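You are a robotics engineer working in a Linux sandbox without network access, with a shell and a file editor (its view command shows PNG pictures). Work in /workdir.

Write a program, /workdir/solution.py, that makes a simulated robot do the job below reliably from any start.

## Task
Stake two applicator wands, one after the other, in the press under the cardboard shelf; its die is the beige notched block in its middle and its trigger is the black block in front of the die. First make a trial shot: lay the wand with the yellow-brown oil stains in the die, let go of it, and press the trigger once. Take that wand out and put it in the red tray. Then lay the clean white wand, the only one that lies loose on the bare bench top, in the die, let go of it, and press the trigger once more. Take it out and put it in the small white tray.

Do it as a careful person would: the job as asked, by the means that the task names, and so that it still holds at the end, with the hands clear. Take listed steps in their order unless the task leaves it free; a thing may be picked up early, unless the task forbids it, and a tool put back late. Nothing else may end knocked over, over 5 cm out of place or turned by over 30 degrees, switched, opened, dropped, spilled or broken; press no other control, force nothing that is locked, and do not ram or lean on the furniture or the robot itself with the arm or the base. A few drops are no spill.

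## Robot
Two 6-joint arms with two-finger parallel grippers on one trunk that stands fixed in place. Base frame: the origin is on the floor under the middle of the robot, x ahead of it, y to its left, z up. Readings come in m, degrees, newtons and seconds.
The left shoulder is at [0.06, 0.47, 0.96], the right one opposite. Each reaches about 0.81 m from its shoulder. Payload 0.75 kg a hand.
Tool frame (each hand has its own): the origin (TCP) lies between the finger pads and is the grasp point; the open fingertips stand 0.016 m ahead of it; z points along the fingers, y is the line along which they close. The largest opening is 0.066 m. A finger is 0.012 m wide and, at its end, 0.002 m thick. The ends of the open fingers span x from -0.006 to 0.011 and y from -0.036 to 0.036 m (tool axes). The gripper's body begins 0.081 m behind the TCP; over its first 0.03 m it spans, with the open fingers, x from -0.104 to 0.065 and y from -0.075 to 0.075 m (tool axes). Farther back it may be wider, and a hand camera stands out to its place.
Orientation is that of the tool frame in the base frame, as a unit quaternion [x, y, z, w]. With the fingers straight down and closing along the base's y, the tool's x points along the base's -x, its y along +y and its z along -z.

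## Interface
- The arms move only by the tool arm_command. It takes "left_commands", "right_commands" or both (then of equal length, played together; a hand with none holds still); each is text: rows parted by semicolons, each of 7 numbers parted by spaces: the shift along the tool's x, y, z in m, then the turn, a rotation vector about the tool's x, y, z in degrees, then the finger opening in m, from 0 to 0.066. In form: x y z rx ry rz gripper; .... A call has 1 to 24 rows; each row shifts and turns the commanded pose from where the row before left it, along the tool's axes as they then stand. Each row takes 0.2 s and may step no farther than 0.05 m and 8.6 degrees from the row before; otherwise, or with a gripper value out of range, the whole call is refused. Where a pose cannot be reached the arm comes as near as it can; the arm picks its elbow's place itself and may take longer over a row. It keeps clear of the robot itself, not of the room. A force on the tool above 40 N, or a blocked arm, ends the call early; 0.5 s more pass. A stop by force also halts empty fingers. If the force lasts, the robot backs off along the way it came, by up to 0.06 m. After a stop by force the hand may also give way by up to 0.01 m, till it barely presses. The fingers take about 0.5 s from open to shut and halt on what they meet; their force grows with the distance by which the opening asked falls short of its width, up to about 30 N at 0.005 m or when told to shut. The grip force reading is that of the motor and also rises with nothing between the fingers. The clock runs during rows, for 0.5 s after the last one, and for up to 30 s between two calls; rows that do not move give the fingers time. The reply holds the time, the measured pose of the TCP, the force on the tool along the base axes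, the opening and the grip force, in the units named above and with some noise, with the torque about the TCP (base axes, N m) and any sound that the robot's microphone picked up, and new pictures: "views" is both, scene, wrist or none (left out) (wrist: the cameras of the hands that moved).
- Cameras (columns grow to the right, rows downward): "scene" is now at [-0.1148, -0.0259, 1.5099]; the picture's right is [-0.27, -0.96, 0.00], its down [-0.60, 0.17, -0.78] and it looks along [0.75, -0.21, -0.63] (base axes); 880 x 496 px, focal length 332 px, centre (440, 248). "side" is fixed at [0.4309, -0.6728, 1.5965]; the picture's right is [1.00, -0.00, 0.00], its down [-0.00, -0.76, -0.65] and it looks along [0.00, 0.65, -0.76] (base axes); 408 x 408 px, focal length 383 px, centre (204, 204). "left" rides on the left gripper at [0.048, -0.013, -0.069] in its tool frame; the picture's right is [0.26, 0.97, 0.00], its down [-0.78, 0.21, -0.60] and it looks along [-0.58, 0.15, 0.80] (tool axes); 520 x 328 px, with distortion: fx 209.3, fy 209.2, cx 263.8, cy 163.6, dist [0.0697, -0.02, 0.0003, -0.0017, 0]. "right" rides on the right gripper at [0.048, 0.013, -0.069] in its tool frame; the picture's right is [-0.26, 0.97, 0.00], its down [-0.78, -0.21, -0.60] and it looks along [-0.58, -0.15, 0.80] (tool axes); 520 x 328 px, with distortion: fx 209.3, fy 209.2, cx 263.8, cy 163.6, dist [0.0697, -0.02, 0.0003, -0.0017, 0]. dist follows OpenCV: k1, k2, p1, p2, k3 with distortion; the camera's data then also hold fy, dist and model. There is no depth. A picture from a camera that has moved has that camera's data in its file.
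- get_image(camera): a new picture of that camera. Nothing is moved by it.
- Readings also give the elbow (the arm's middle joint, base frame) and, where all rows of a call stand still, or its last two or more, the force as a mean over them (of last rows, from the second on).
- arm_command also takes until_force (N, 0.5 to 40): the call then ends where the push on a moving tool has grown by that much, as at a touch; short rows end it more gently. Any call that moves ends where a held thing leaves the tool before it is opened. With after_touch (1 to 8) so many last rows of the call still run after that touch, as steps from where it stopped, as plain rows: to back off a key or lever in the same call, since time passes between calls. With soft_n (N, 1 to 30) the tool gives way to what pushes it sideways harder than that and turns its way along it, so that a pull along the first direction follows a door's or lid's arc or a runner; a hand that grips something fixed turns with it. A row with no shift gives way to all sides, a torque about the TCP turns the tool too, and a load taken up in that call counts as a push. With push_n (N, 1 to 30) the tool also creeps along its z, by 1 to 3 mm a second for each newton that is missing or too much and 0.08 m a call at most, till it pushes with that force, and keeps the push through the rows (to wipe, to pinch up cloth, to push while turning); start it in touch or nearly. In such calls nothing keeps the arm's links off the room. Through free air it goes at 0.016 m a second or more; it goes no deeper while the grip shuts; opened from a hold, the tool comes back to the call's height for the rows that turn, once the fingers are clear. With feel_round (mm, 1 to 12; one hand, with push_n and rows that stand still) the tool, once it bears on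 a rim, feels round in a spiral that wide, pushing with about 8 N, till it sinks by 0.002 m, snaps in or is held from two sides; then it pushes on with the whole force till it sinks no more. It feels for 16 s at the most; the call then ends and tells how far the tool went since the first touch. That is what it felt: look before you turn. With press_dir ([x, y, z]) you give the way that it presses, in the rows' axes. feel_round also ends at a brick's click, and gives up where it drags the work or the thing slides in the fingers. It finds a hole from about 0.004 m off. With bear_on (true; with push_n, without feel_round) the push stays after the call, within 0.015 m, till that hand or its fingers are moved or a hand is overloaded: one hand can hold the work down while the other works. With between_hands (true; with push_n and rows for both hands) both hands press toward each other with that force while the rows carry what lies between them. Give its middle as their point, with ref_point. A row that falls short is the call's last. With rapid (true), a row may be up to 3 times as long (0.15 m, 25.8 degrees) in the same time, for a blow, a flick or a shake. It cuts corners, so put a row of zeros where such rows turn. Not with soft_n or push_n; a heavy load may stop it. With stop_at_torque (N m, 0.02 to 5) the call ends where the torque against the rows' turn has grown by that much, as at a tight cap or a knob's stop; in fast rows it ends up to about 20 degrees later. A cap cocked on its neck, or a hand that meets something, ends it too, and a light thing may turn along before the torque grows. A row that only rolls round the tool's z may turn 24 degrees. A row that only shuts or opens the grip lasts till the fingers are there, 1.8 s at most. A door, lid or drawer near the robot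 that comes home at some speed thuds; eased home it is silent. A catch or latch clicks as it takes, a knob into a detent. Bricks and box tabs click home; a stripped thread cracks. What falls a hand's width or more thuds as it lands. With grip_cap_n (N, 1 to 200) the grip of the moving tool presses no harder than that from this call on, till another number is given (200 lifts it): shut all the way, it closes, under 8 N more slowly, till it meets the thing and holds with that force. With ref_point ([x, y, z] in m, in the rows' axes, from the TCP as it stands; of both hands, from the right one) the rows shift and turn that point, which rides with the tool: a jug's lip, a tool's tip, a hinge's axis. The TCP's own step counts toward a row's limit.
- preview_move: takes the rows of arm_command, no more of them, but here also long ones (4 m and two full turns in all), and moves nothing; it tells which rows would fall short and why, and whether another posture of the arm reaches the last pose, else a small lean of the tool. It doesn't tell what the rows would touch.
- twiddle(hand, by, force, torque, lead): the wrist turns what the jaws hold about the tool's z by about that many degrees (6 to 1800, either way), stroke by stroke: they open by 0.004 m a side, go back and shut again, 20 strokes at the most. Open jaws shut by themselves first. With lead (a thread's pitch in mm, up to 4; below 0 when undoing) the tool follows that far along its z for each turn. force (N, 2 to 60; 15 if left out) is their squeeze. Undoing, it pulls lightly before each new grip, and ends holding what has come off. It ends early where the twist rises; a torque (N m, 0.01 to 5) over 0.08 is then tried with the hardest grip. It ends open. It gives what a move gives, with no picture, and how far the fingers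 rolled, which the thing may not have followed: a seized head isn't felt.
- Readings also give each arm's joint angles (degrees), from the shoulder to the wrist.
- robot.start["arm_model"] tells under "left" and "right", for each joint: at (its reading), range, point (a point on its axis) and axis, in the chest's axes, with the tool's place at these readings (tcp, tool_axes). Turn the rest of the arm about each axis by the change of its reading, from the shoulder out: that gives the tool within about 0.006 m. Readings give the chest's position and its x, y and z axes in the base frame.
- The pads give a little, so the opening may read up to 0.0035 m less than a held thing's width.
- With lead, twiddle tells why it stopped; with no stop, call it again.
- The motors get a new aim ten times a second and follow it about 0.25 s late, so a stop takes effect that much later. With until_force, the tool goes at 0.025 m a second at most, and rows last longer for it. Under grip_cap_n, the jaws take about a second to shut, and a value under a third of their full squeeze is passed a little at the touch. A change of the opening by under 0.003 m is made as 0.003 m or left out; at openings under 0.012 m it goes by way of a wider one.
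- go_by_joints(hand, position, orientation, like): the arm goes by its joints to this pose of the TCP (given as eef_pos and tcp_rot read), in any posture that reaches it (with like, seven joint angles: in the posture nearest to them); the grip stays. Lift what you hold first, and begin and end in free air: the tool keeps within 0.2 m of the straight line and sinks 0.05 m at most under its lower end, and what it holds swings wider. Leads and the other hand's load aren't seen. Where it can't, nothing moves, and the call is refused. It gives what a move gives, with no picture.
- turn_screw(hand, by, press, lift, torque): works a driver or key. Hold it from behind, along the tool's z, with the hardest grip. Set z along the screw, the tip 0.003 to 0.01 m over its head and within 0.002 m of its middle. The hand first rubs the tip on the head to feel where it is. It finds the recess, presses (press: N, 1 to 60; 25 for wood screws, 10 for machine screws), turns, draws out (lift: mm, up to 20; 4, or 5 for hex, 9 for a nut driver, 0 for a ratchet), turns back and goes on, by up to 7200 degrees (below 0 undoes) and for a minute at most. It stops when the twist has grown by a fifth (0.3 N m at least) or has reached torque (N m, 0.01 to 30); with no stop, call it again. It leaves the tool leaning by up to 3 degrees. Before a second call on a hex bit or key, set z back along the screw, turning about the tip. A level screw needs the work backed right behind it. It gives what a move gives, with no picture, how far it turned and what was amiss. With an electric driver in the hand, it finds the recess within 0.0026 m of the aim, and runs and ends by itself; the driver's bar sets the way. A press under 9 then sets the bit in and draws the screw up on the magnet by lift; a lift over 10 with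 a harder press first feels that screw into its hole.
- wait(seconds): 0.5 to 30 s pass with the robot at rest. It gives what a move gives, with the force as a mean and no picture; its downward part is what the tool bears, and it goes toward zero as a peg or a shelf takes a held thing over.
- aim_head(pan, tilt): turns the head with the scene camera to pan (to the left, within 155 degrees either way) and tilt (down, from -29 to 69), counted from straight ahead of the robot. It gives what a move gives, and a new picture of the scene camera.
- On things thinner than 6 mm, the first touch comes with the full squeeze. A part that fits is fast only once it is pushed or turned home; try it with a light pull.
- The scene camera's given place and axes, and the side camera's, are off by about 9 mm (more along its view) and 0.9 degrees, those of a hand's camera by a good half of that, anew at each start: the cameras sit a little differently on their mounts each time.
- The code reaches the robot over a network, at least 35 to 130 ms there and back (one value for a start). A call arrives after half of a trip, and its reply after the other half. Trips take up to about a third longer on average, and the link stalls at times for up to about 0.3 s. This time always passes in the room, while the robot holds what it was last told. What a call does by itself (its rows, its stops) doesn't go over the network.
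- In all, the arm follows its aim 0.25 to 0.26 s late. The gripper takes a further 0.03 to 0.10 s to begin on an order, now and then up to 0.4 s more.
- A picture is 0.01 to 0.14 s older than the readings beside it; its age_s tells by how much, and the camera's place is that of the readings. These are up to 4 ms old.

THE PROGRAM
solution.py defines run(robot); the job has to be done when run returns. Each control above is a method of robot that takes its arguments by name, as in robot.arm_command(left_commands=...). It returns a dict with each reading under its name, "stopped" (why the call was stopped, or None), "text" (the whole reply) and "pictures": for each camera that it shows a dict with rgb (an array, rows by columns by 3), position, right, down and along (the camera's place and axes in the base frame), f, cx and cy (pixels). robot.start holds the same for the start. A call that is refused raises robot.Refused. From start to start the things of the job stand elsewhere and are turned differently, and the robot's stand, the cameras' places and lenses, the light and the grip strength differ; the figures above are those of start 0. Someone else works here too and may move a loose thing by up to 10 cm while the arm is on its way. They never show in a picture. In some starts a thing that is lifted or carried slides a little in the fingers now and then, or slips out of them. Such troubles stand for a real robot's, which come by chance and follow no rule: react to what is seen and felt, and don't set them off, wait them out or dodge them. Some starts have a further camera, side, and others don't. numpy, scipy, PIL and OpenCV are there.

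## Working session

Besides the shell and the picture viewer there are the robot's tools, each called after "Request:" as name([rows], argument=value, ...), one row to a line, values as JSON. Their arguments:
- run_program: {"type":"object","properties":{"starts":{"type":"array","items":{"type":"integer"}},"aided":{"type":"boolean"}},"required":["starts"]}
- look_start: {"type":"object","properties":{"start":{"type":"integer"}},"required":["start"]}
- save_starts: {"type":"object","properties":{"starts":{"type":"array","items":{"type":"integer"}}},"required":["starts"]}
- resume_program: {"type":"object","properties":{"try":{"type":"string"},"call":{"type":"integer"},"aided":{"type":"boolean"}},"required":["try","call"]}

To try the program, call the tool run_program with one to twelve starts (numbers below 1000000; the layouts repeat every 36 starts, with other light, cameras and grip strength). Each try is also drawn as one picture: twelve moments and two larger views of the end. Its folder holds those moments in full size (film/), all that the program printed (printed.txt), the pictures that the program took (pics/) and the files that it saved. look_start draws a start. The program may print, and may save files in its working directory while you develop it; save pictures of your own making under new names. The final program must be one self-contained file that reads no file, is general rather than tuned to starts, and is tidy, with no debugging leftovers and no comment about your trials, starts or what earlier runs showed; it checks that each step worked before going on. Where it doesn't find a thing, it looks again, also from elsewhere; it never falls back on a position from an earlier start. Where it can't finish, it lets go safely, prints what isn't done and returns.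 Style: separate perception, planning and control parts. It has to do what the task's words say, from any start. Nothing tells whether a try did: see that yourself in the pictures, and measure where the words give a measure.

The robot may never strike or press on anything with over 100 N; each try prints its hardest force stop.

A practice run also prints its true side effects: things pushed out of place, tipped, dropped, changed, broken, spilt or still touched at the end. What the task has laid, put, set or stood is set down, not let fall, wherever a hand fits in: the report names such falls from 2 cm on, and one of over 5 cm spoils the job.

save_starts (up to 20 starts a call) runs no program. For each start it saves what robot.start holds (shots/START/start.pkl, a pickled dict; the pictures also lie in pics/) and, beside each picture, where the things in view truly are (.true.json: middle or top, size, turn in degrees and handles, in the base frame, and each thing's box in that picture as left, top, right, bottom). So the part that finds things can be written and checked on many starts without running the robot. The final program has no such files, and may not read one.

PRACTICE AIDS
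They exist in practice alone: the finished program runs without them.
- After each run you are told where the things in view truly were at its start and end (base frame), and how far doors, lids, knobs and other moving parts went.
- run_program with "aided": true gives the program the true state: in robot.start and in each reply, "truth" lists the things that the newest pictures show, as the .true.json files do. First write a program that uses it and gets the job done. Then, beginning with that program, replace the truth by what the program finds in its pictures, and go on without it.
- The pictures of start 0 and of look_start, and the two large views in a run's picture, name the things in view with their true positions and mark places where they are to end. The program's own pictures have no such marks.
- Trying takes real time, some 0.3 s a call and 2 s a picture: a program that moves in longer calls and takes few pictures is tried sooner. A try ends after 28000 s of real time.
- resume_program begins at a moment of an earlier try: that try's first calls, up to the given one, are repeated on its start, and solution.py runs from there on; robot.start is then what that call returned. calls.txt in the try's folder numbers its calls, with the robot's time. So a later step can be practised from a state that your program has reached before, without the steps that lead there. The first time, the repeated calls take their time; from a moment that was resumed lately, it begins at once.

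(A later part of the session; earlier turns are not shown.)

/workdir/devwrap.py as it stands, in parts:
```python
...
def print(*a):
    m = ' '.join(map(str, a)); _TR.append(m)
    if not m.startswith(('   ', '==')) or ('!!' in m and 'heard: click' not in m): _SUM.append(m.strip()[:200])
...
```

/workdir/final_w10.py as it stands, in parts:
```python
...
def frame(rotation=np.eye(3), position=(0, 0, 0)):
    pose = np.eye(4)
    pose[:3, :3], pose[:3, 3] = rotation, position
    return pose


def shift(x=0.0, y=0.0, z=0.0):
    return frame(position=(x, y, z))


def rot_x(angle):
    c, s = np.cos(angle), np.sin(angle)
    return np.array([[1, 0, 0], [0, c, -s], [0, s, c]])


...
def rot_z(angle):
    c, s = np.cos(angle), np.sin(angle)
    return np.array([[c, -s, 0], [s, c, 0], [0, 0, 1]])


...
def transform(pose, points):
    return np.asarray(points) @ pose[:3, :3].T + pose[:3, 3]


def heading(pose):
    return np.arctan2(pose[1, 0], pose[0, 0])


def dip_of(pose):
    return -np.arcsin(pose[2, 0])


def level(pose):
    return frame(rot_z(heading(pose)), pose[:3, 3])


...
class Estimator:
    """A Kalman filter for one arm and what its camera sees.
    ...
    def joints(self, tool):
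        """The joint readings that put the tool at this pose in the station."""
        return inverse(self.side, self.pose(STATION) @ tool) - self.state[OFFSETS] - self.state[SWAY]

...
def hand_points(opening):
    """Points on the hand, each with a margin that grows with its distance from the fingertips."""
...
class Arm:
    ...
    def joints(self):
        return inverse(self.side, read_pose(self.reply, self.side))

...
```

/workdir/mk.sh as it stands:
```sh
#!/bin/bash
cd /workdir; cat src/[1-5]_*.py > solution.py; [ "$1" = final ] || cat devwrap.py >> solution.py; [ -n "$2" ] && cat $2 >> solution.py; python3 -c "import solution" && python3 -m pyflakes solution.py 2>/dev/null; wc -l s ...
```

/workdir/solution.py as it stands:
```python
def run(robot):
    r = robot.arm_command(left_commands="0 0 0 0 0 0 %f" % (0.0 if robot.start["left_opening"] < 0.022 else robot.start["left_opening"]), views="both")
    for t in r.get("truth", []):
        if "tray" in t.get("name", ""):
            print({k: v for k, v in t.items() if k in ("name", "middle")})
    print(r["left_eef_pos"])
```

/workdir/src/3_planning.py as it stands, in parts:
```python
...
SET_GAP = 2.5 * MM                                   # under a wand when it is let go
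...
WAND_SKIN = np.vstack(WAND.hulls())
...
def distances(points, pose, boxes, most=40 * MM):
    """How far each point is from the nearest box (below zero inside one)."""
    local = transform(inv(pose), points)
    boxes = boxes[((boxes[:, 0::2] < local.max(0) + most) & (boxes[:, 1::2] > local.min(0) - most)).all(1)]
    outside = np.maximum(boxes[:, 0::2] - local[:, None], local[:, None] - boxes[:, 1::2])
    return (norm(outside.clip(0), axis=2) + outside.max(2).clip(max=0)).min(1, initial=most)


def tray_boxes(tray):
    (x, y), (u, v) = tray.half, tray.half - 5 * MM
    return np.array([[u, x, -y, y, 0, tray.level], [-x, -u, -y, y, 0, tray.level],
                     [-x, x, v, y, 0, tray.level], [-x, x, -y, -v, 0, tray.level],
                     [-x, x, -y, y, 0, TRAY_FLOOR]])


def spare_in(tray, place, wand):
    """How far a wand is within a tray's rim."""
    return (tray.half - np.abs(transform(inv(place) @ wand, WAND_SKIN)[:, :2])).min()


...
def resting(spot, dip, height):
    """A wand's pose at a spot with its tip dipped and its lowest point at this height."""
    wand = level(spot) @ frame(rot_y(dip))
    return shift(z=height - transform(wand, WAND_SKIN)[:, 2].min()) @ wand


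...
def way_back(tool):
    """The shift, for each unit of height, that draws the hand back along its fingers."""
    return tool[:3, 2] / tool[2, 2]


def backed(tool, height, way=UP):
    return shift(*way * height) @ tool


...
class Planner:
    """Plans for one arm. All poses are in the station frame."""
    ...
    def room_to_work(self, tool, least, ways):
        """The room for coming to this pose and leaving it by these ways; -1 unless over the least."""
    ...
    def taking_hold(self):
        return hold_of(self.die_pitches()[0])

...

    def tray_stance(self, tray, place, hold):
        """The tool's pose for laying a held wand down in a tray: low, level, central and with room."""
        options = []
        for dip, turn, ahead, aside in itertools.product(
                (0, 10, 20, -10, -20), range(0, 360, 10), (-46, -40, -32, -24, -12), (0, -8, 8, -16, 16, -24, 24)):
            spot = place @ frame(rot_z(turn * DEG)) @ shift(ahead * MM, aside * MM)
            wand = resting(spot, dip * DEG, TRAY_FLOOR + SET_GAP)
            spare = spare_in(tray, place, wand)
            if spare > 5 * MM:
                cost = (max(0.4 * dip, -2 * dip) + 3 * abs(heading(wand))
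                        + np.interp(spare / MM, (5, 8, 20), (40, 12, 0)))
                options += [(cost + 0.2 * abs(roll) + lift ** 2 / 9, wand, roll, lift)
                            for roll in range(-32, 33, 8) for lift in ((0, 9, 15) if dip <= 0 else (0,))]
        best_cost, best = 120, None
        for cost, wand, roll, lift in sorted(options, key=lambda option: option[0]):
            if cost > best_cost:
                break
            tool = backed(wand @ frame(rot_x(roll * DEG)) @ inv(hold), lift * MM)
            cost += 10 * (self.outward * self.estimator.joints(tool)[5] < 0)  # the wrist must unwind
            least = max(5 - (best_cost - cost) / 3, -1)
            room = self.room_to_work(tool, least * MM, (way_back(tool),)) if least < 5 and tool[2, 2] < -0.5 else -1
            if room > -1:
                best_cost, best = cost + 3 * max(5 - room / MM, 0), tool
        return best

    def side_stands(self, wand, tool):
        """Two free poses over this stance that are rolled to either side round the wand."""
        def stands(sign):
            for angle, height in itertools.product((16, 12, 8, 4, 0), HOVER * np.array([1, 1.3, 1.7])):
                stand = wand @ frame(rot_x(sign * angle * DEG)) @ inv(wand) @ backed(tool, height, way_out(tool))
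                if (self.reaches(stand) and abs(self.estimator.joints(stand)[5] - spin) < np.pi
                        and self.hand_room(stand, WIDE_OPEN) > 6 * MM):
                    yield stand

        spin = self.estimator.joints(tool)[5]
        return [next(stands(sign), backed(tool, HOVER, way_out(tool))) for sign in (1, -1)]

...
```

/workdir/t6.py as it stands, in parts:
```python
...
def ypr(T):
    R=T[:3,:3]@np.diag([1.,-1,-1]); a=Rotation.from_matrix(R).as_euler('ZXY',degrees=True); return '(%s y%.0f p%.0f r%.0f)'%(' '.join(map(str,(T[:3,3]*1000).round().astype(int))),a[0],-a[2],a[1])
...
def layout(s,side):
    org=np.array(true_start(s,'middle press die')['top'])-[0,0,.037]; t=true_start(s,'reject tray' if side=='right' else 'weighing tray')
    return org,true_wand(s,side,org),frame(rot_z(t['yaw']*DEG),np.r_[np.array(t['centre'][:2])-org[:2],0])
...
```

Request:
resume_program(try="033_start51020", call=284, aided=true)

```text
start 51020: the program ran to its end; ended at 526 s after 1 calls; force stops 0; side effects: wand is still touched; picture: runs/035_start51020/film.png
truly, at the start (base frame, m): oil-stained wand middle [0.515, -0.347, 0.759], turned 0.0 degrees; middle press die top [0.535, -0.043, 0.787], turned -90.0 degrees; middle press trigger middle [0.524, -0.055, 0.785], slid to -0.0 (shut 0.0, open 0.003); reject tray middle [0.714, -0.452, 0.767], turned 142.0 degrees; applicator wand middle [0.545, 0.266, 0.759], turned -71.0 degrees; weighing tray middle [0.65, 0.335, 0.76], turned 0.0 degrees; staking pin middle [0.561, -0.122, 0.796], slid to -0.0 (shut 0.0, open 0.006)
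truly, at the end (base frame, m): oil-stained wand middle [0.719, -0.445, 0.762], turned 100.0 degrees; middle press die top [0.535, -0.043, 0.787], turned -90.0 degrees; middle press trigger middle [0.524, -0.055, 0.785], slid to -0.0 (shut 0.0, open 0.003); reject tray middle [0.714, -0.452, 0.767], turned 142.0 degrees; applicator wand middle [0.618, 0.332, 0.779], turned 91.0 degrees; weighing tray middle [0.652, 0.335, 0.76], turned 0.0 degrees; flocked tip middle [0.653, 0.332, 0.778], turned 91.0 degrees; square bottle cap middle [0.535, 0.377, 0.763], turned -42.0 degrees; masking tape roll middle [0.654, 0.208, 0.803], turned -20.0 degrees; wide tape roll middle [0.653, 0.206, 0.772], turned -70.0 degrees; tissue pack middle [0.667, 0.452, 0.767], turned -8.0 degrees; fan cord middle [0.696, 0.505, 0.768]; desk fan middle [0.592, 0.572, 0.82], turned -90.0 degrees; fan head middle [0.592, 0.572, 0.878], turned to -0.0 degrees (shut 0.0, open 45.0); fan rotor middle [0.592, 0.578, 0.88], turned to 0.0 degrees (shut 0.0, open 360.0); wand stem middle [0.746, 0.119, 0.905], turned 128.0 degrees
truly, parts that move: middle press trigger slides from 0 (shut) to 3 (open) mm: -0 at the start, -0 to -0 on the way, -0 at the end; staking pin slides from 0 (shut) to 6 (open) mm: -0 at the start, -0 to -0 on the way, -0 at the end; fan head turns from 0 (shut) to 45 (open) degrees: -0 at the start, -0 to -0 on the way, -0 at the end; fan rotor turns from 0 (shut) to 360 (open) degrees: 0 at the start, 0 to 0 on the way, 0 at the end
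{'name': 'reject tray'}
{'name': 'weighing tray'}
[0.5928, 0.3345, 0.7929]
```

```bash
cd /workdir && cp -r src src_bak_w10 && cat t6.py | head -70
```

```text
from dv import *
st=pickle.load(open('shots/0/start.pkl','rb'))
def ypr(T):
    R=T[:3,:3]@np.diag([1.,-1,-1]); a=Rotation.from_matrix(R).as_euler('ZXY',degrees=True); return '(%s y%.0f p%.0f r%.0f)'%(' '.join(map(str,(T[:3,3]*1000).round().astype(int))),a[0],-a[2],a[1])
def rt(r): return r and '%d z%.0f x%.0f'%(len(r),1000*max(p[2,3] for p in r),1000*min(p[0,3] for p in r))
def check(s,side,org,W,place):
    t0=time.time(); shape=RED_TRAY if side=='right' else WHITE_TRAY
    est=Estimator(side,st); est.set(STATION,shift(*org),(1,)*6); P=Planner(est); P.obstacles['tray']=(place,tray_boxes(shape)); up=shift(z=HOVER)
    pit=P.die_pitches(); H=P.laying_holds(W); m='%d %s'%(s,side[0]); bad=False
    if not H:
        pl=P.set_down(W,P.all_holds(W))
        if pl is None: return m+' NO PLAN %d holds'%len(P.all_holds(W)),True
        A=P.stance(W,pl[0]); B=P.stance(pl[1],pl[0]); r=P.route(up@A,up@B,.018,pl[0]); bad|=r is None
        m+=' pick %s set %s cap%.0f h%.0f d%.0f [%s]'%(ypr(A),ypr(B),pl[1][0,3]*1000,heading(pl[1])/DEG,dip_of(pl[1])/DEG,rt(r)); W=resting(pl[1],0,0); H=P.laying_holds(W)
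    A=P.stance(W,H[0]); D=P.laying_stance(H[0]); r=P.route(up@A,up@D,.018,H[0]); bad|=r is None; m+=' die %s e%.0f [%s]'%(ypr(D),est.joints(D)[2]/DEG,rt(r))
    h=P.taking_hold(); D=off_trigger(P.stance(LAID,h,-.006),.003); m+=" take "+ypr(D); m+=' room%.1f/%.1f'%(1000*P.hand_room(D),1000*P.room_to_work(D,-1,(UP,way_out(D))))
    t1=time.time(); T=P.tray_stance(shape,place,h); m+=' tt%.1f'%(time.time()-t1)
    if T is None: m+=' NO TRAY'; bad=True
    else: r=P.route(up@D,backed(T,HOVER,way_back(T)),.018,h); bad|=r is None; m+=' tray %s sp%.0f room%.1f spare%.0f [%s]'%(ypr(T),est.joints(T)[5]/DEG,1000*P.room_to_work(T,-1,(way_back(T),)),1000*spare_in(shape,place,T@h),rt(r))
    return m+' t%.1f'%(time.time()-t0),bad
def layout(s,side):
    org=np.array(true_start(s,'middle press die')['top'])-[0,0,.037]; t=true_start(s,'reject tray' if side=='right' else 'weighing tray')
    return org,true_wand(s,side,org),frame(rot_z(t['yaw']*DEG),np.r_[np.array(t['centre'][:2])-org[:2],0])
if __name__=='__main__':
  for s in eval(sys.argv[1]):
    for side in ('right','left'):
        m,bad=check(s,side,*layout(s,side)); print('BAD' if bad else '',m)
```

```bash
cd /workdir && cat > t60.py <<'E'
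from t6 import *
for s in eval(sys.argv[1]):
    m='%2d'%s
    for side in ('right','left'):
        org,W,place=layout(s,side); shape=RED_TRAY if side=='right' else WHITE_TRAY
        est=Estimator(side,st); est.set(STATION,shift(*org),(1,)*6); P=Planner(est); P.obstacles['tray']=(place,tray_boxes(shape))
        h=P.taking_hold(); t1=time.time(); T=P.tray_stance(shape,place,h)
        if T is None: m+=' NONE'; continue
        w=T@h; low=transform(w,WAND_SKIN)[:,2].min()
        gap=min(distances(transform(backed(T,z,way_back(T))@h,WAND_SKIN),place,tray_boxes(shape)[:4]).min() for z in np.arange(0,.045,.003))
        m+=' | sp%2.0f gap%4.1f room%4.1f low%2.0f dip%3.0f e%3.0f t%.1f'%(1000*spare_in(shape,place,w),1000*gap,1000*P.room_to_work(T,-1,(way_back(T),)),1000*low,dip_of(w)/DEG,est.joints(T)[2]/DEG,time.time()-t1)
    print(m)
E
./mk.sh final >/dev/null; python t60.py "range(36)" > tmp/tray_old.txt
python - <<'E'
p='src/3_planning.py'; s=open(p).read()
old=s[s.index("    def tray_stance"):s.index("    def side_stands")]
new='''    def tray_stance(self, tray, place, hold):
        """The tool's pose for laying a held wand down in a tray: low, level, central and with room."""
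        def crowding(wand):
            return np.interp(spare_in(tray, place, wand) / MM, (5, 8, 20), (40, 12, 0))

        options = []
        for dip, turn, ahead, aside in itertools.product(
                (0, 10, 20, -10, -20), range(0, 360, 10), (-46, -40, -32, -24, -18, -12), (0, -8, 8, -16, 16, -24, 24)):
            spot = place @ frame(rot_z(turn * DEG)) @ shift(ahead * MM, aside * MM)
            wand = resting(spot, dip * DEG, TRAY_FLOOR + SET_GAP)
            if spare_in(tray, place, wand) > 5 * MM:
                cost = max(0.4 * dip, -2 * dip) + 3 * abs(heading(wand)) + crowding(wand)
                options += [(cost + 0.2 * abs(roll) + lift ** 2 / 9, wand, roll, lift)
                            for roll in range(-32, 33, 8) for lift in ((0, 9, 15) if dip <= 0 else (0,))]
        best_cost, best = 120, None
        for cost, wand, roll, lift in sorted(options, key=lambda option: option[0]):
            if cost > best_cost:
                break
            tool = backed(wand @ frame(rot_x(roll * DEG)) @ inv(hold), lift * MM)
            if tool[2, 2] > -0.5:
                continue
            passing_rim = backed(wand, tray.level - TRAY_FLOOR - lift * MM, way_back(tool))
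            cost += max(crowding(passing_rim) - crowding(wand), 0)
            cost += 10 * (self.outward * self.estimator.joints(tool)[5] < 0)  # the wrist must unwind
            least = max(5 - (best_cost - cost) / 3, -1)
            room = self.room_to_work(tool, least * MM, (way_back(tool),)) if least < 5 else -1
            if room > -1:
                best_cost, best = cost + 3 * max(5 - room / MM, 0), tool
        return best

'''
open(p,'w').write(s.replace(old,new))
E
./mk.sh final >/dev/null; python t60.py "range(36)" > tmp/tray_new.txt
paste -d'\n' tmp/tray_old.txt tmp/tray_new.txt
```

```text
 0 | sp25 gap20.1 room 7.2 low 6 dip 20 e 37 t14.4 | sp20 gap 4.2 room 1.3 low 6 dip -0 e 95 t0.7
 0 | sp31 gap26.1 room 7.2 low 6 dip 20 e 34 t12.1 | sp23 gap15.3 room 7.3 low15 dip -0 e 95 t2.6
 1 | sp22 gap16.5 room 6.9 low 6 dip -0 e 80 t0.5 | sp20 gap 4.2 room 1.3 low 6 dip -0 e 95 t0.8
 1 | sp22 gap16.5 room 6.9 low 6 dip -0 e 80 t0.5 | sp23 gap15.3 room 7.3 low15 dip -0 e 95 t2.6
 2 | sp20 gap13.5 room 7.2 low 6 dip 20 e 51 t1.6 | sp20 gap 4.2 room 2.2 low 6 dip -0 e 83 t0.5
 2 | sp22 gap16.5 room 6.9 low 6 dip -0 e 53 t1.8 | sp17 gap10.1 room 4.2 low 6 dip -0 e 82 t2.2
 3 | sp21 gap14.6 room 7.8 low 6 dip 20 e 49 t1.5 | sp17 gap10.1 room 4.2 low 6 dip -0 e 84 t1.4
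 3 | sp20 gap15.4 room10.9 low 6 dip 20 e 43 t1.4 | sp17 gap10.1 room 4.2 low 6 dip -0 e 84 t2.0
 4 | sp21 gap15.9 room 8.9 low 5 dip 10 e 80 t1.3 | sp20 gap17.6 room 5.5 low 6 dip 20 e 64 t3.7
 4 | sp24 gap18.9 room 6.3 low 5 dip 10 e 81 t0.8 | sp15 gap10.5 room 3.8 low15 dip  0 e 87 t4.8
 5 | sp21 gap14.6 room 7.8 low 6 dip 20 e 91 t2.8 | sp20 gap 4.2 room 1.3 low 6 dip -0 e 95 t0.9
 5 | sp21 gap16.4 room 8.5 low 6 dip 20 e 88 t2.1 | sp23 gap15.3 room 7.3 low15 dip -0 e 95 t2.7
 6 | sp21 gap14.6 room 7.8 low 6 dip 20 e 79 t2.0 | sp19 gap 9.2 room 4.0 low 6 dip 10 e 91 t2.2
 6 | sp21 gap16.4 room 9.6 low 6 dip 20 e 76 t1.9 | sp23 gap15.3 room 7.3 low15 dip -0 e 97 t2.6
 7 | sp19 gap11.6 room 4.4 low 6 dip 20 e 78 t3.0 | sp20 gap 4.2 room 1.3 low 6 dip -0 e 95 t0.9
 7 | sp22 gap16.5 room 6.9 low 6 dip -0 e 64 t2.5 | sp23 gap15.3 room 7.3 low15 dip -0 e 95 t2.7
 8 | sp25 gap19.9 room 4.9 low 6 dip  0 e 55 t0.6 | sp20 gap 4.2 room 2.2 low 6 dip -0 e 83 t0.6
 8 | sp25 gap19.9 room 4.9 low 6 dip  0 e 55 t0.7 | sp17 gap10.1 room 4.2 low 6 dip -0 e 82 t2.3
 9 | sp27 gap21.7 room 3.5 low 6 dip -0 e 97 t1.1 | sp20 gap 4.2 room 1.3 low 6 dip -0 e 95 t0.7
 9 | sp24 gap18.9 room 6.3 low 5 dip 10 e 93 t0.8 | sp23 gap15.3 room 7.3 low15 dip -0 e 95 t2.7
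10 | sp21 gap14.6 room 5.3 low 6 dip 20 e 88 t2.2 | sp20 gap 4.2 room 1.3 low 6 dip -0 e 95 t0.7
10 | sp21 gap15.9 room10.4 low 6 dip 20 e 85 t2.2 | sp23 gap15.3 room 7.3 low15 dip -0 e 95 t2.7
11 | sp17 gap 9.9 room 5.9 low 6 dip 20 e 77 t2.9 | sp20 gap 4.2 room 2.2 low 6 dip -0 e 78 t0.5
11 | sp22 gap16.5 room 6.9 low 6 dip -0 e 50 t3.4 | sp21 gap15.7 room 5.4 low15 dip  0 e 79 t0.8
12 | sp19 gap11.9 room 6.4 low 6 dip 20 e 83 t1.3 | sp20 gap 4.2 room 1.3 low 6 dip -0 e 95 t0.9
12 | sp22 gap16.5 room 6.9 low 6 dip -0 e 81 t2.2 | sp23 gap15.3 room 7.3 low15 dip -0 e 95 t2.7
13 | sp30 gap13.5 room 3.2 low 5 dip 10 e 85 t2.7 | sp20 gap 4.2 room 2.2 low 6 dip -0 e 78 t0.5
13 | sp31 gap15.7 room 6.5 low14 dip -0 e 90 t2.3 | sp21 gap15.7 room 5.4 low15 dip  0 e 79 t0.8
14 | sp19 gap11.3 room 7.7 low 6 dip 20 e 74 t1.2 | sp23 gap16.8 room 4.9 low 6 dip 20 e 75 t2.9
14 | sp22 gap16.5 room 6.9 low 6 dip -0 e 65 t2.1 | sp15 gap10.9 room 5.5 low14 dip -0 e 85 t3.4
15 | sp25 gap19.9 room 4.9 low 6 dip  0 e 60 t0.4 | sp17 gap10.1 room 4.2 low 6 dip -0 e 84 t1.3
15 | sp25 gap19.9 room 4.9 low 6 dip  0 e 60 t0.6 | sp17 gap10.1 room 4.2 low 6 dip -0 e 84 t2.1
16 | sp17 gap 9.9 room 7.8 low 6 dip 20 e 88 t3.0 | sp20 gap 4.2 room 1.3 low 6 dip -0 e 95 t0.7
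16 | sp22 gap16.5 room 6.9 low 6 dip -0 e 62 t4.7 | sp23 gap15.3 room 7.3 low15 dip -0 e 95 t2.7
17 | sp21 gap16.5 room 6.9 low 6 dip -0 e 71 t0.3 | sp17 gap10.1 room 4.2 low 6 dip -0 e 84 t1.3
17 | sp21 gap16.5 room 6.9 low 6 dip -0 e 71 t0.5 | sp17 gap10.1 room 4.2 low 6 dip -0 e 84 t2.1
18 | sp21 gap15.9 room 8.9 low 5 dip 10 e 83 t1.0 | sp17 gap 9.2 room 6.5 low15 dip  0 e 97 t3.1
18 | sp24 gap18.9 room 6.3 low 5 dip 10 e 84 t1.2 | sp21 gap15.0 room 4.1 low15 dip  0 e 99 t3.5
19 | sp22 gap16.5 room 6.9 low 6 dip -0 e 48 t4.0 | sp20 gap 4.2 room 1.3 low 6 dip -0 e 95 t0.7
19 | sp22 gap16.5 room 6.9 low 6 dip -0 e 48 t2.6 | sp23 gap15.3 room 7.3 low15 dip -0 e 95 t2.7
20 | sp25 gap19.9 room 4.9 low 6 dip  0 e 76 t0.4 | sp20 gap 4.2 room 2.2 low 6 dip -0 e 83 t0.5
20 | sp25 gap19.9 room 4.9 low 6 dip  0 e 76 t0.8 | sp17 gap10.1 room 4.2 low 6 dip -0 e 82 t2.4
21 | sp24 gap18.5 room 4.3 low 6 dip -0 e 90 t0.6 | sp20 gap 4.2 room 1.3 low 6 dip -0 e 95 t0.7
21 | sp24 gap18.5 room 4.3 low 6 dip -0 e 90 t0.6 | sp23 gap15.3 room 7.3 low15 dip -0 e 95 t2.6
22 | sp14 gap 6.3 room 6.7 low 6 dip 20 e 76 t5.7 | sp20 gap 4.2 room 2.2 low 6 dip -0 e 83 t0.6
22 | sp22 gap16.5 room 6.9 low 6 dip -0 e 34 t5.0 | sp17 gap10.1 room 4.2 low 6 dip -0 e 82 t2.3
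23 | sp24 gap18.5 room 4.3 low 6 dip -0 e104 t0.6 | sp20 gap 4.2 room 1.3 low 6 dip -0 e 95 t0.8
23 | sp24 gap18.5 room 4.3 low 6 dip -0 e104 t0.6 | sp23 gap15.3 room 7.3 low15 dip -0 e 95 t2.8
24 | sp21 gap14.8 room 5.1 low 6 dip 20 e 74 t1.1 | sp20 gap 4.2 room 1.3 low 6 dip -0 e 95 t0.7
24 | sp28 gap21.4 room 9.7 low 6 dip 20 e 67 t0.9 | sp23 gap15.3 room 7.3 low15 dip -0 e 95 t2.7
25 | sp21 gap14.6 room 7.8 low 6 dip 20 e 57 t1.8 | sp20 gap 4.2 room 1.3 low 6 dip -0 e 95 t0.9
25 | sp21 gap16.4 room10.4 low 6 dip 20 e 52 t2.1 | sp23 gap15.3 room 7.3 low15 dip -0 e 95 t3.2
26 | sp20 gap14.5 room 8.7 low 6 dip 20 e 84 t3.3 | sp19 gap 9.2 room 4.0 low 6 dip 10 e 91 t2.2
26 | sp21 gap16.4 room 5.2 low 6 dip 20 e 85 t4.0 | sp23 gap15.3 room 7.3 low15 dip -0 e 97 t3.0
27 | sp21 gap14.6 room 7.8 low 6 dip 20 e 80 t2.1 | sp19 gap 9.2 room 4.0 low 6 dip 10 e 91 t2.5
27 | sp21 gap16.4 room 6.3 low 6 dip 20 e 77 t2.1 | sp23 gap15.3 room 7.3 low15 dip -0 e 97 t2.7
28 | sp35 gap21.4 room 9.2 low 5 dip 10 e 97 t0.6 | sp25 gap20.1 room 6.9 low 6 dip 20 e 57 t3.0
28 | sp35 gap21.4 room 9.2 low 5 dip 10 e 97 t0.7 | sp19 gap13.7 room 5.0 low 6 dip 20 e 50 t3.9
29 | sp21 gap15.9 room 6.7 low 5 dip 10 e 88 t0.9 | sp19 gap 9.2 room 4.0 low 6 dip 10 e 91 t2.0
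29 | sp24 gap18.9 room 6.3 low 5 dip 10 e 89 t0.8 | sp23 gap15.3 room 7.3 low15 dip -0 e 97 t2.7
30 | sp20 gap13.5 room 7.2 low 6 dip 20 e 68 t1.8 | sp20 gap 4.2 room 2.2 low 6 dip -0 e 83 t0.5
30 | sp20 gap15.4 room11.2 low 6 dip 20 e 61 t2.0 | sp17 gap10.1 room 4.2 low 6 dip -0 e 82 t2.3
31 | sp21 gap14.6 room 7.8 low 6 dip 20 e 22 t12.2 | sp20 gap 4.2 room 2.2 low 6 dip -0 e 78 t0.5
31 | sp21 gap15.9 room 5.4 low 6 dip 20 e 24 t12.4 | sp21 gap15.7 room 5.4 low15 dip  0 e 79 t0.8
32 | sp20 gap15.4 room 5.3 low 6 dip 10 e 46 t1.1 | sp17 gap10.1 room 4.2 low 6 dip -0 e 84 t1.2
32 | sp20 gap15.4 room 5.3 low 6 dip 10 e 46 t1.2 | sp17 gap10.1 room 4.2 low 6 dip -0 e 84 t2.2
33 | sp25 gap19.9 room 4.1 low 6 dip -0 e 81 t0.5 | sp17 gap10.1 room 4.2 low 6 dip -0 e 97 t1.1
33 | sp25 gap19.9 room 4.1 low 6 dip -0 e 81 t0.6 | sp17 gap10.1 room 4.2 low 6 dip -0 e 97 t2.6
34 | sp25 gap19.9 room 4.9 low 6 dip  0 e 30 t8.7 | sp17 gap 9.2 room 5.6 low15 dip  0 e 92 t3.1
34 | sp25 gap19.9 room 4.9 low 6 dip  0 e 30 t8.4 | sp15 gap10.9 room 4.7 low14 dip -0 e 87 t3.5
35 | sp22 gap16.5 room 6.9 low 6 dip -0 e 78 t0.3 | sp17 gap10.1 room 4.2 low 6 dip -0 e 84 t1.2
35 | sp22 gap16.5 room 6.9 low 6 dip -0 e 78 t0.5 | sp17 gap10.1 room 4.2 low 6 dip -0 e 84 t2.0
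```

```bash
cd /workdir && sed -i 's|lift \*\* 2 / 9|2.5 * lift|' src/3_planning.py && ./mk.sh final >/dev/null; python t60.py "range(36)" > tmp/tray_new.txt; cat tmp/tray_new.txt
```

```text
 0 | sp31 gap26.1 room 7.2 low 6 dip 20 e 34 t10.9 | sp20 gap 4.2 room 1.3 low 6 dip -0 e 95 t2.5
 1 | sp22 gap16.5 room 6.9 low 6 dip -0 e 80 t0.6 | sp20 gap 4.2 room 1.3 low 6 dip -0 e 95 t2.5
 2 | sp22 gap16.5 room 6.9 low 6 dip -0 e 53 t2.4 | sp17 gap10.1 room 4.2 low 6 dip -0 e 82 t2.5
 3 | sp20 gap15.4 room10.9 low 6 dip 20 e 43 t1.9 | sp17 gap10.1 room 4.2 low 6 dip -0 e 84 t2.2
 4 | sp24 gap18.9 room 6.3 low 5 dip 10 e 81 t0.8 | sp20 gap17.6 room 5.5 low 6 dip 20 e 64 t4.8
 5 | sp21 gap16.4 room 8.5 low 6 dip 20 e 88 t2.2 | sp20 gap 4.2 room 1.3 low 6 dip -0 e 95 t2.5
 6 | sp21 gap16.4 room 9.6 low 6 dip 20 e 76 t2.1 | sp15 gap10.0 room 2.9 low 6 dip -0 e 95 t2.8
 7 | sp22 gap16.5 room 6.9 low 6 dip -0 e 64 t2.8 | sp20 gap 4.2 room 1.3 low 6 dip -0 e 95 t2.9
 8 | sp25 gap19.9 room 4.9 low 6 dip  0 e 55 t0.8 | sp17 gap10.1 room 4.2 low 6 dip -0 e 82 t2.3
 9 | sp24 gap18.9 room 6.3 low 5 dip 10 e 93 t1.0 | sp20 gap 4.2 room 1.3 low 6 dip -0 e 95 t2.5
10 | sp21 gap15.9 room10.4 low 6 dip 20 e 85 t2.7 | sp20 gap 4.2 room 1.3 low 6 dip -0 e 95 t2.4
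11 | sp22 gap16.5 room 6.9 low 6 dip -0 e 50 t3.4 | sp21 gap11.1 room 2.1 low 6 dip -0 e 77 t1.1
12 | sp22 gap16.5 room 6.9 low 6 dip -0 e 81 t2.2 | sp20 gap 4.2 room 1.3 low 6 dip -0 e 95 t2.3
13 | sp30 gap13.5 room 3.2 low 5 dip 10 e 85 t3.5 | sp21 gap11.1 room 2.1 low 6 dip -0 e 77 t1.1
14 | sp22 gap16.5 room 6.9 low 6 dip -0 e 65 t2.0 | sp19 gap13.7 room 6.0 low 6 dip 20 e 64 t3.1
15 | sp25 gap19.9 room 4.9 low 6 dip  0 e 60 t0.5 | sp17 gap10.1 room 4.2 low 6 dip -0 e 84 t1.8
16 | sp22 gap16.5 room 6.9 low 6 dip -0 e 62 t4.3 | sp20 gap 4.2 room 1.3 low 6 dip -0 e 95 t2.5
17 | sp21 gap16.5 room 6.9 low 6 dip -0 e 71 t0.6 | sp17 gap10.1 room 4.2 low 6 dip -0 e 84 t2.2
18 | sp24 gap18.9 room 6.3 low 5 dip 10 e 84 t1.4 | sp21 gap16.1 room 5.1 low 6 dip 20 e 30 t3.7
19 | sp22 gap16.5 room 6.9 low 6 dip -0 e 48 t2.4 | sp20 gap 4.2 room 1.3 low 6 dip -0 e 95 t2.3
20 | sp25 gap19.9 room 4.9 low 6 dip  0 e 76 t0.6 | sp17 gap10.1 room 4.2 low 6 dip -0 e 82 t2.1
21 | sp24 gap18.5 room 4.3 low 6 dip -0 e 90 t0.7 | sp20 gap 4.2 room 1.3 low 6 dip -0 e 95 t2.6
22 | sp22 gap16.5 room 6.9 low 6 dip -0 e 34 t4.8 | sp17 gap10.1 room 4.2 low 6 dip -0 e 82 t2.0
23 | sp24 gap18.5 room 4.3 low 6 dip -0 e104 t0.6 | sp20 gap 4.2 room 1.3 low 6 dip -0 e 95 t2.5
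24 | sp28 gap21.4 room 9.7 low 6 dip 20 e 67 t0.9 | sp20 gap 4.2 room 1.3 low 6 dip -0 e 95 t2.3
25 | sp21 gap16.4 room10.4 low 6 dip 20 e 52 t1.8 | sp20 gap 4.2 room 1.3 low 6 dip -0 e 95 t2.3
26 | sp21 gap16.4 room 5.2 low 6 dip 20 e 85 t3.7 | sp15 gap10.0 room 2.9 low 6 dip -0 e 95 t2.6
27 | sp21 gap16.4 room 6.3 low 6 dip 20 e 77 t1.9 | sp15 gap10.0 room 2.9 low 6 dip -0 e 95 t2.5
28 | sp35 gap21.4 room 9.2 low 5 dip 10 e 97 t0.7 | sp19 gap13.7 room 5.0 low 6 dip 20 e 50 t3.1
29 | sp24 gap18.9 room 6.3 low 5 dip 10 e 89 t0.8 | sp15 gap10.0 room 2.9 low 6 dip -0 e 95 t2.6
30 | sp20 gap15.4 room11.2 low 6 dip 20 e 61 t1.7 | sp17 gap10.1 room 4.2 low 6 dip -0 e 82 t1.9
31 | sp21 gap15.9 room 5.4 low 6 dip 20 e 24 t10.4 | sp21 gap11.1 room 2.1 low 6 dip -0 e 77 t1.0
32 | sp20 gap15.4 room 5.3 low 6 dip 10 e 46 t1.1 | sp17 gap10.1 room 4.2 low 6 dip -0 e 84 t1.8
33 | sp25 gap19.9 room 4.1 low 6 dip -0 e 81 t0.6 | sp17 gap10.1 room 4.2 low 6 dip -0 e 97 t1.8
34 | sp25 gap19.9 room 4.9 low 6 dip  0 e 30 t6.7 | sp19 gap13.7 room 8.9 low 6 dip 20 e 70 t3.2
35 | sp22 gap16.5 room 6.9 low 6 dip -0 e 78 t0.5 | sp17 gap10.1 room 4.2 low 6 dip -0 e 84 t1.8
```

```bash
cd /workdir && cat > t61.py <<'E'
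from t6 import *
for s in eval(sys.argv[1]):
    side='left'
    org,W,place=layout(s,side); shape=WHITE_TRAY
    est=Estimator(side,st); est.set(STATION,shift(*org),(1,)*6); P=Planner(est); P.obstacles['tray']=(place,tray_boxes(shape))
    h=P.taking_hold(); T=P.tray_stance(shape,place,h)
    print(s,ypr(T),place[:2,3].round(3),(inv(place)@T@h)[:3,3].round(3))
    for z in (0,.01,.02,.03,.045):
      out=[]
      for way in (UP,way_back(T)):
        pts,mg=hand_points(GRIP_GAP); p=transform(backed(T,z,way),pts)
        d=[(distances(p,np.eye(4),WORKPLACE[k:k+1])-mg).min() for k in range(len(WORKPLACE))]; k=np.argmin(d)
        out.append('%.1f box%d tray %.1f'%(1000*d[k],k,1000*(distances(p,place,tray_boxes(shape)[:4])-mg).min()))
      print('  ',z,out)
    res=[]
    for dip,turn,ahead,aside,roll in itertools.product((0,5,10,20),range(-30,31,10),(-32,-28,-24,-18),(0,-8,8,16),range(-16,17,8)):
        spot=level(place)@frame(rot_z(turn*DEG-np.round(heading(place)/np.pi)*np.pi))@shift(ahead*MM,aside*MM); w=resting(spot,dip*DEG,TRAY_FLOOR+SET_GAP)
        if spare_in(shape,place,w)<.012: continue
        t=w@frame(rot_x(roll*DEG))@inv(h); r=P.room_to_work(t,0,(way_back(t),))
        if r<0: continue
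        gap=min(distances(transform(backed(w,z,way_back(t)),WAND_SKIN),place,tray_boxes(shape)[:4]).min() for z in np.arange(0,.03,.003))
        res.append((round(1000*min(r,gap/2),1),round(1000*r,1),round(1000*gap,1),dip,turn,ahead,aside,roll))
    for r in sorted(res)[::-1][:8]: print('    ',*r)
E
python t61.py "[1,11]"
```

```text
1 (74 378 24 y-0 p35 r0) [0.115 0.378] [-0.032  0.     0.014]
   0 ['1.3 box21 tray 4.4', '1.3 box21 tray 4.4']
   0.01 ['-1.8 box21 tray 12.7', '2.1 box21 tray 9.1']
   0.02 ['-1.8 box21 tray 20.1', '2.9 box21 tray 14.2']
   0.03 ['-1.8 box21 tray 20.1', '5.3 box21 tray 20.1']
   0.045 ['0.7 box21 tray 20.1', '19.5 box21 tray 20.1']
     3.7 3.7 9.5 10 -30 -32 -8 0
     3.6 3.6 8.4 10 -20 -32 -8 -8
     3.4 3.4 12.6 10 -20 -24 -8 -16
     3.3 3.3 12.3 5 -20 -24 -8 -8
     2.9 2.9 12.7 5 -10 -24 -8 -16
     2.9 2.9 9.3 5 -10 -28 -8 -16
     2.9 2.9 8.2 10 -10 -32 -8 -16
     2.8 2.8 9.0 5 -20 -28 -8 0
11 (83 384 24 y-10 p35 r0) [0.115 0.378] [-0.024  0.004  0.014]
   0 ['2.1 box21 tray 3.1', '2.1 box21 tray 3.1']
   0.01 ['-2.5 box21 tray 10.4', '4.5 box21 tray 9.7']
   0.02 ['-2.5 box21 tray 18.0', '9.7 box21 tray 16.4']
   0.03 ['-2.5 box21 tray 20.1', '11.5 box21 tray 20.1']
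   0.045 ['1.1 box21 tray 20.1', '20.1 box0 tray 20.1']
     3.7 3.7 9.5 10 -30 -32 -8 0
     3.6 3.6 8.4 10 -20 -32 -8 -8
     3.4 3.4 12.6 10 -20 -24 -8 -16
     3.3 3.3 12.3 5 -20 -24 -8 -8
     2.9 2.9 12.7 5 -10 -24 -8 -16
     2.9 2.9 9.3 5 -10 -28 -8 -16
     2.6 2.6 12.3 20 -30 -32 -8 -8
     2.5 2.5 8.9 10 -30 -28 -8 0
```

```bash
cd /workdir && python - <<'E'
p='src/3_planning.py'; s=open(p).read()
s=s.replace("(5, 8, 20), (40, 12, 0))","(5, 10, 13, 20), (40, 22, 7, 0))")
s=s.replace("""                (0, 10, 20, -10, -20), range(0, 360, 10), (-46, -40, -32, -24, -18, -12), (0, -8, 8, -16, 16, -24, 24)):""",
"""                (0, 5, 10, 20, -10, -20), range(0, 360, 10), (-46, -40, -32, -26, -20, -12), range(-24, 25, 8)):""")
open(p,'w').write(s)
E
./mk.sh final >/dev/null; python t60.py "range(36)" > tmp/tray_new.txt; cat tmp/tray_new.txt
```

```text
 0 | sp33 gap28.1 room 7.2 low 6 dip 20 e 33 t12.6 | sp18 gap12.8 room 2.7 low 6 dip  5 e 90 t2.2
 1 | sp22 gap16.5 room 6.9 low 6 dip -0 e 80 t0.7 | sp18 gap12.8 room 2.7 low 6 dip  5 e 90 t2.3
 2 | sp22 gap16.5 room 6.9 low 6 dip -0 e 53 t2.8 | sp16 gap10.9 room 3.3 low 6 dip -0 e 80 t2.0
 3 | sp21 gap16.5 room10.3 low 6 dip 20 e 47 t2.1 | sp16 gap10.9 room 3.3 low 6 dip -0 e 83 t1.9
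 4 | sp27 gap22.3 room 6.6 low 6 dip  5 e 78 t0.8 | sp15 gap10.4 room 1.8 low 6 dip 20 e 60 t5.4
 5 | sp21 gap16.4 room 8.5 low 6 dip 20 e 88 t2.9 | sp18 gap12.8 room 2.7 low 6 dip  5 e 90 t2.2
 6 | sp21 gap16.4 room 9.6 low 6 dip 20 e 76 t2.6 | sp18 gap12.8 room 2.7 low 6 dip  5 e 92 t2.0
 7 | sp22 gap16.5 room 6.9 low 6 dip -0 e 64 t3.4 | sp18 gap12.8 room 2.7 low 6 dip  5 e 90 t2.2
 8 | sp27 gap22.3 room 6.6 low 6 dip  5 e 51 t0.7 | sp16 gap10.9 room 3.3 low 6 dip -0 e 80 t1.8
 9 | sp25 gap19.9 room 5.5 low 5 dip 10 e 93 t0.9 | sp18 gap12.8 room 2.7 low 6 dip  5 e 90 t2.1
10 | sp21 gap16.5 room10.3 low 6 dip 20 e 85 t3.0 | sp18 gap12.8 room 2.7 low 6 dip  5 e 90 t2.3
11 | sp22 gap16.5 room 6.9 low 6 dip -0 e 50 t5.6 | sp23 gap 9.6 room 2.8 low 6 dip -0 e 78 t2.0
12 | sp22 gap16.5 room 6.9 low 6 dip -0 e 81 t3.6 | sp18 gap12.8 room 2.7 low 6 dip  5 e 90 t2.8
13 | sp36 gap14.6 room 2.7 low 6 dip  5 e 87 t3.7 | sp23 gap 9.6 room 2.8 low 6 dip -0 e 78 t1.3
14 | sp22 gap16.5 room 6.9 low 6 dip -0 e 65 t3.4 | sp21 gap16.2 room 6.8 low 6 dip 20 e 68 t3.5
15 | sp25 gap19.9 room 4.9 low 6 dip  0 e 60 t0.8 | sp16 gap10.9 room 3.3 low 6 dip -0 e 83 t2.1
16 | sp22 gap16.5 room 6.9 low 6 dip -0 e 62 t7.2 | sp18 gap12.8 room 2.7 low 6 dip  5 e 90 t2.6
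17 | sp21 gap16.5 room 6.9 low 6 dip -0 e 71 t0.7 | sp16 gap10.9 room 3.3 low 6 dip -0 e 83 t2.0
18 | sp25 gap19.9 room 5.5 low 5 dip 10 e 84 t1.4 | sp18 gap13.3 room 1.0 low 6 dip 10 e 86 t4.4
19 | sp22 gap16.5 room 6.9 low 6 dip -0 e 48 t4.0 | sp18 gap12.8 room 2.7 low 6 dip  5 e 90 t2.5
20 | sp25 gap19.9 room 4.9 low 6 dip  0 e 76 t0.9 | sp16 gap10.9 room 3.3 low 6 dip -0 e 80 t2.6
21 | sp30 gap19.8 room 6.1 low 6 dip  5 e 89 t1.0 | sp18 gap12.8 room 2.7 low 6 dip  5 e 90 t2.6
22 | sp22 gap16.5 room 6.9 low 6 dip -0 e 34 t6.7 | sp16 gap10.9 room 3.3 low 6 dip -0 e 80 t2.1
23 | sp30 gap19.8 room 6.1 low 6 dip  5 e103 t0.8 | sp18 gap12.8 room 2.7 low 6 dip  5 e 90 t2.7
24 | sp28 gap21.4 room 9.7 low 6 dip 20 e 67 t1.5 | sp18 gap12.8 room 2.7 low 6 dip  5 e 90 t2.8
25 | sp21 gap16.4 room10.4 low 6 dip 20 e 52 t3.1 | sp18 gap12.8 room 2.7 low 6 dip  5 e 90 t2.6
26 | sp21 gap16.4 room 5.2 low 6 dip 20 e 85 t6.1 | sp18 gap12.8 room 2.7 low 6 dip  5 e 92 t2.3
27 | sp21 gap16.4 room 6.3 low 6 dip 20 e 77 t2.9 | sp18 gap12.8 room 2.7 low 6 dip  5 e 92 t2.6
28 | sp21 gap15.7 room 5.3 low 6 dip  5 e 98 t0.9 | sp21 gap16.2 room 5.8 low 6 dip 20 e 56 t3.6
29 | sp25 gap19.9 room 5.5 low 5 dip 10 e 90 t1.2 | sp18 gap12.8 room 2.7 low 6 dip  5 e 92 t2.3
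30 | sp21 gap16.5 room10.3 low 6 dip 20 e 64 t2.9 | sp16 gap10.9 room 3.3 low 6 dip -0 e 80 t2.3
31 | sp22 gap17.5 room 7.4 low 6 dip 20 e 24 t16.3 | sp23 gap 9.6 room 2.8 low 6 dip -0 e 78 t1.4
32 | sp20 gap15.4 room 5.3 low 6 dip 10 e 46 t1.8 | sp16 gap10.9 room 3.3 low 6 dip -0 e 83 t2.0
33 | sp25 gap20.1 room 7.1 low 6 dip  5 e 77 t0.8 | sp16 gap10.9 room 3.3 low 6 dip -0 e 96 t2.0
34 | sp21 gap15.7 room 5.3 low 6 dip  5 e 32 t10.8 | sp17 gap12.3 room 8.2 low 6 dip 20 e 68 t3.4
35 | sp22 gap16.5 room 6.9 low 6 dip -0 e 78 t0.7 | sp16 gap10.9 room 3.3 low 6 dip -0 e 83 t2.1
```

```bash
cd /workdir && python t6.py "range(36)" > tmp/t6.txt; grep -c . tmp/t6.txt; grep -c BAD tmp/t6.txt; ./mk.sh
```

```text
72
0
1646 solution.py
```

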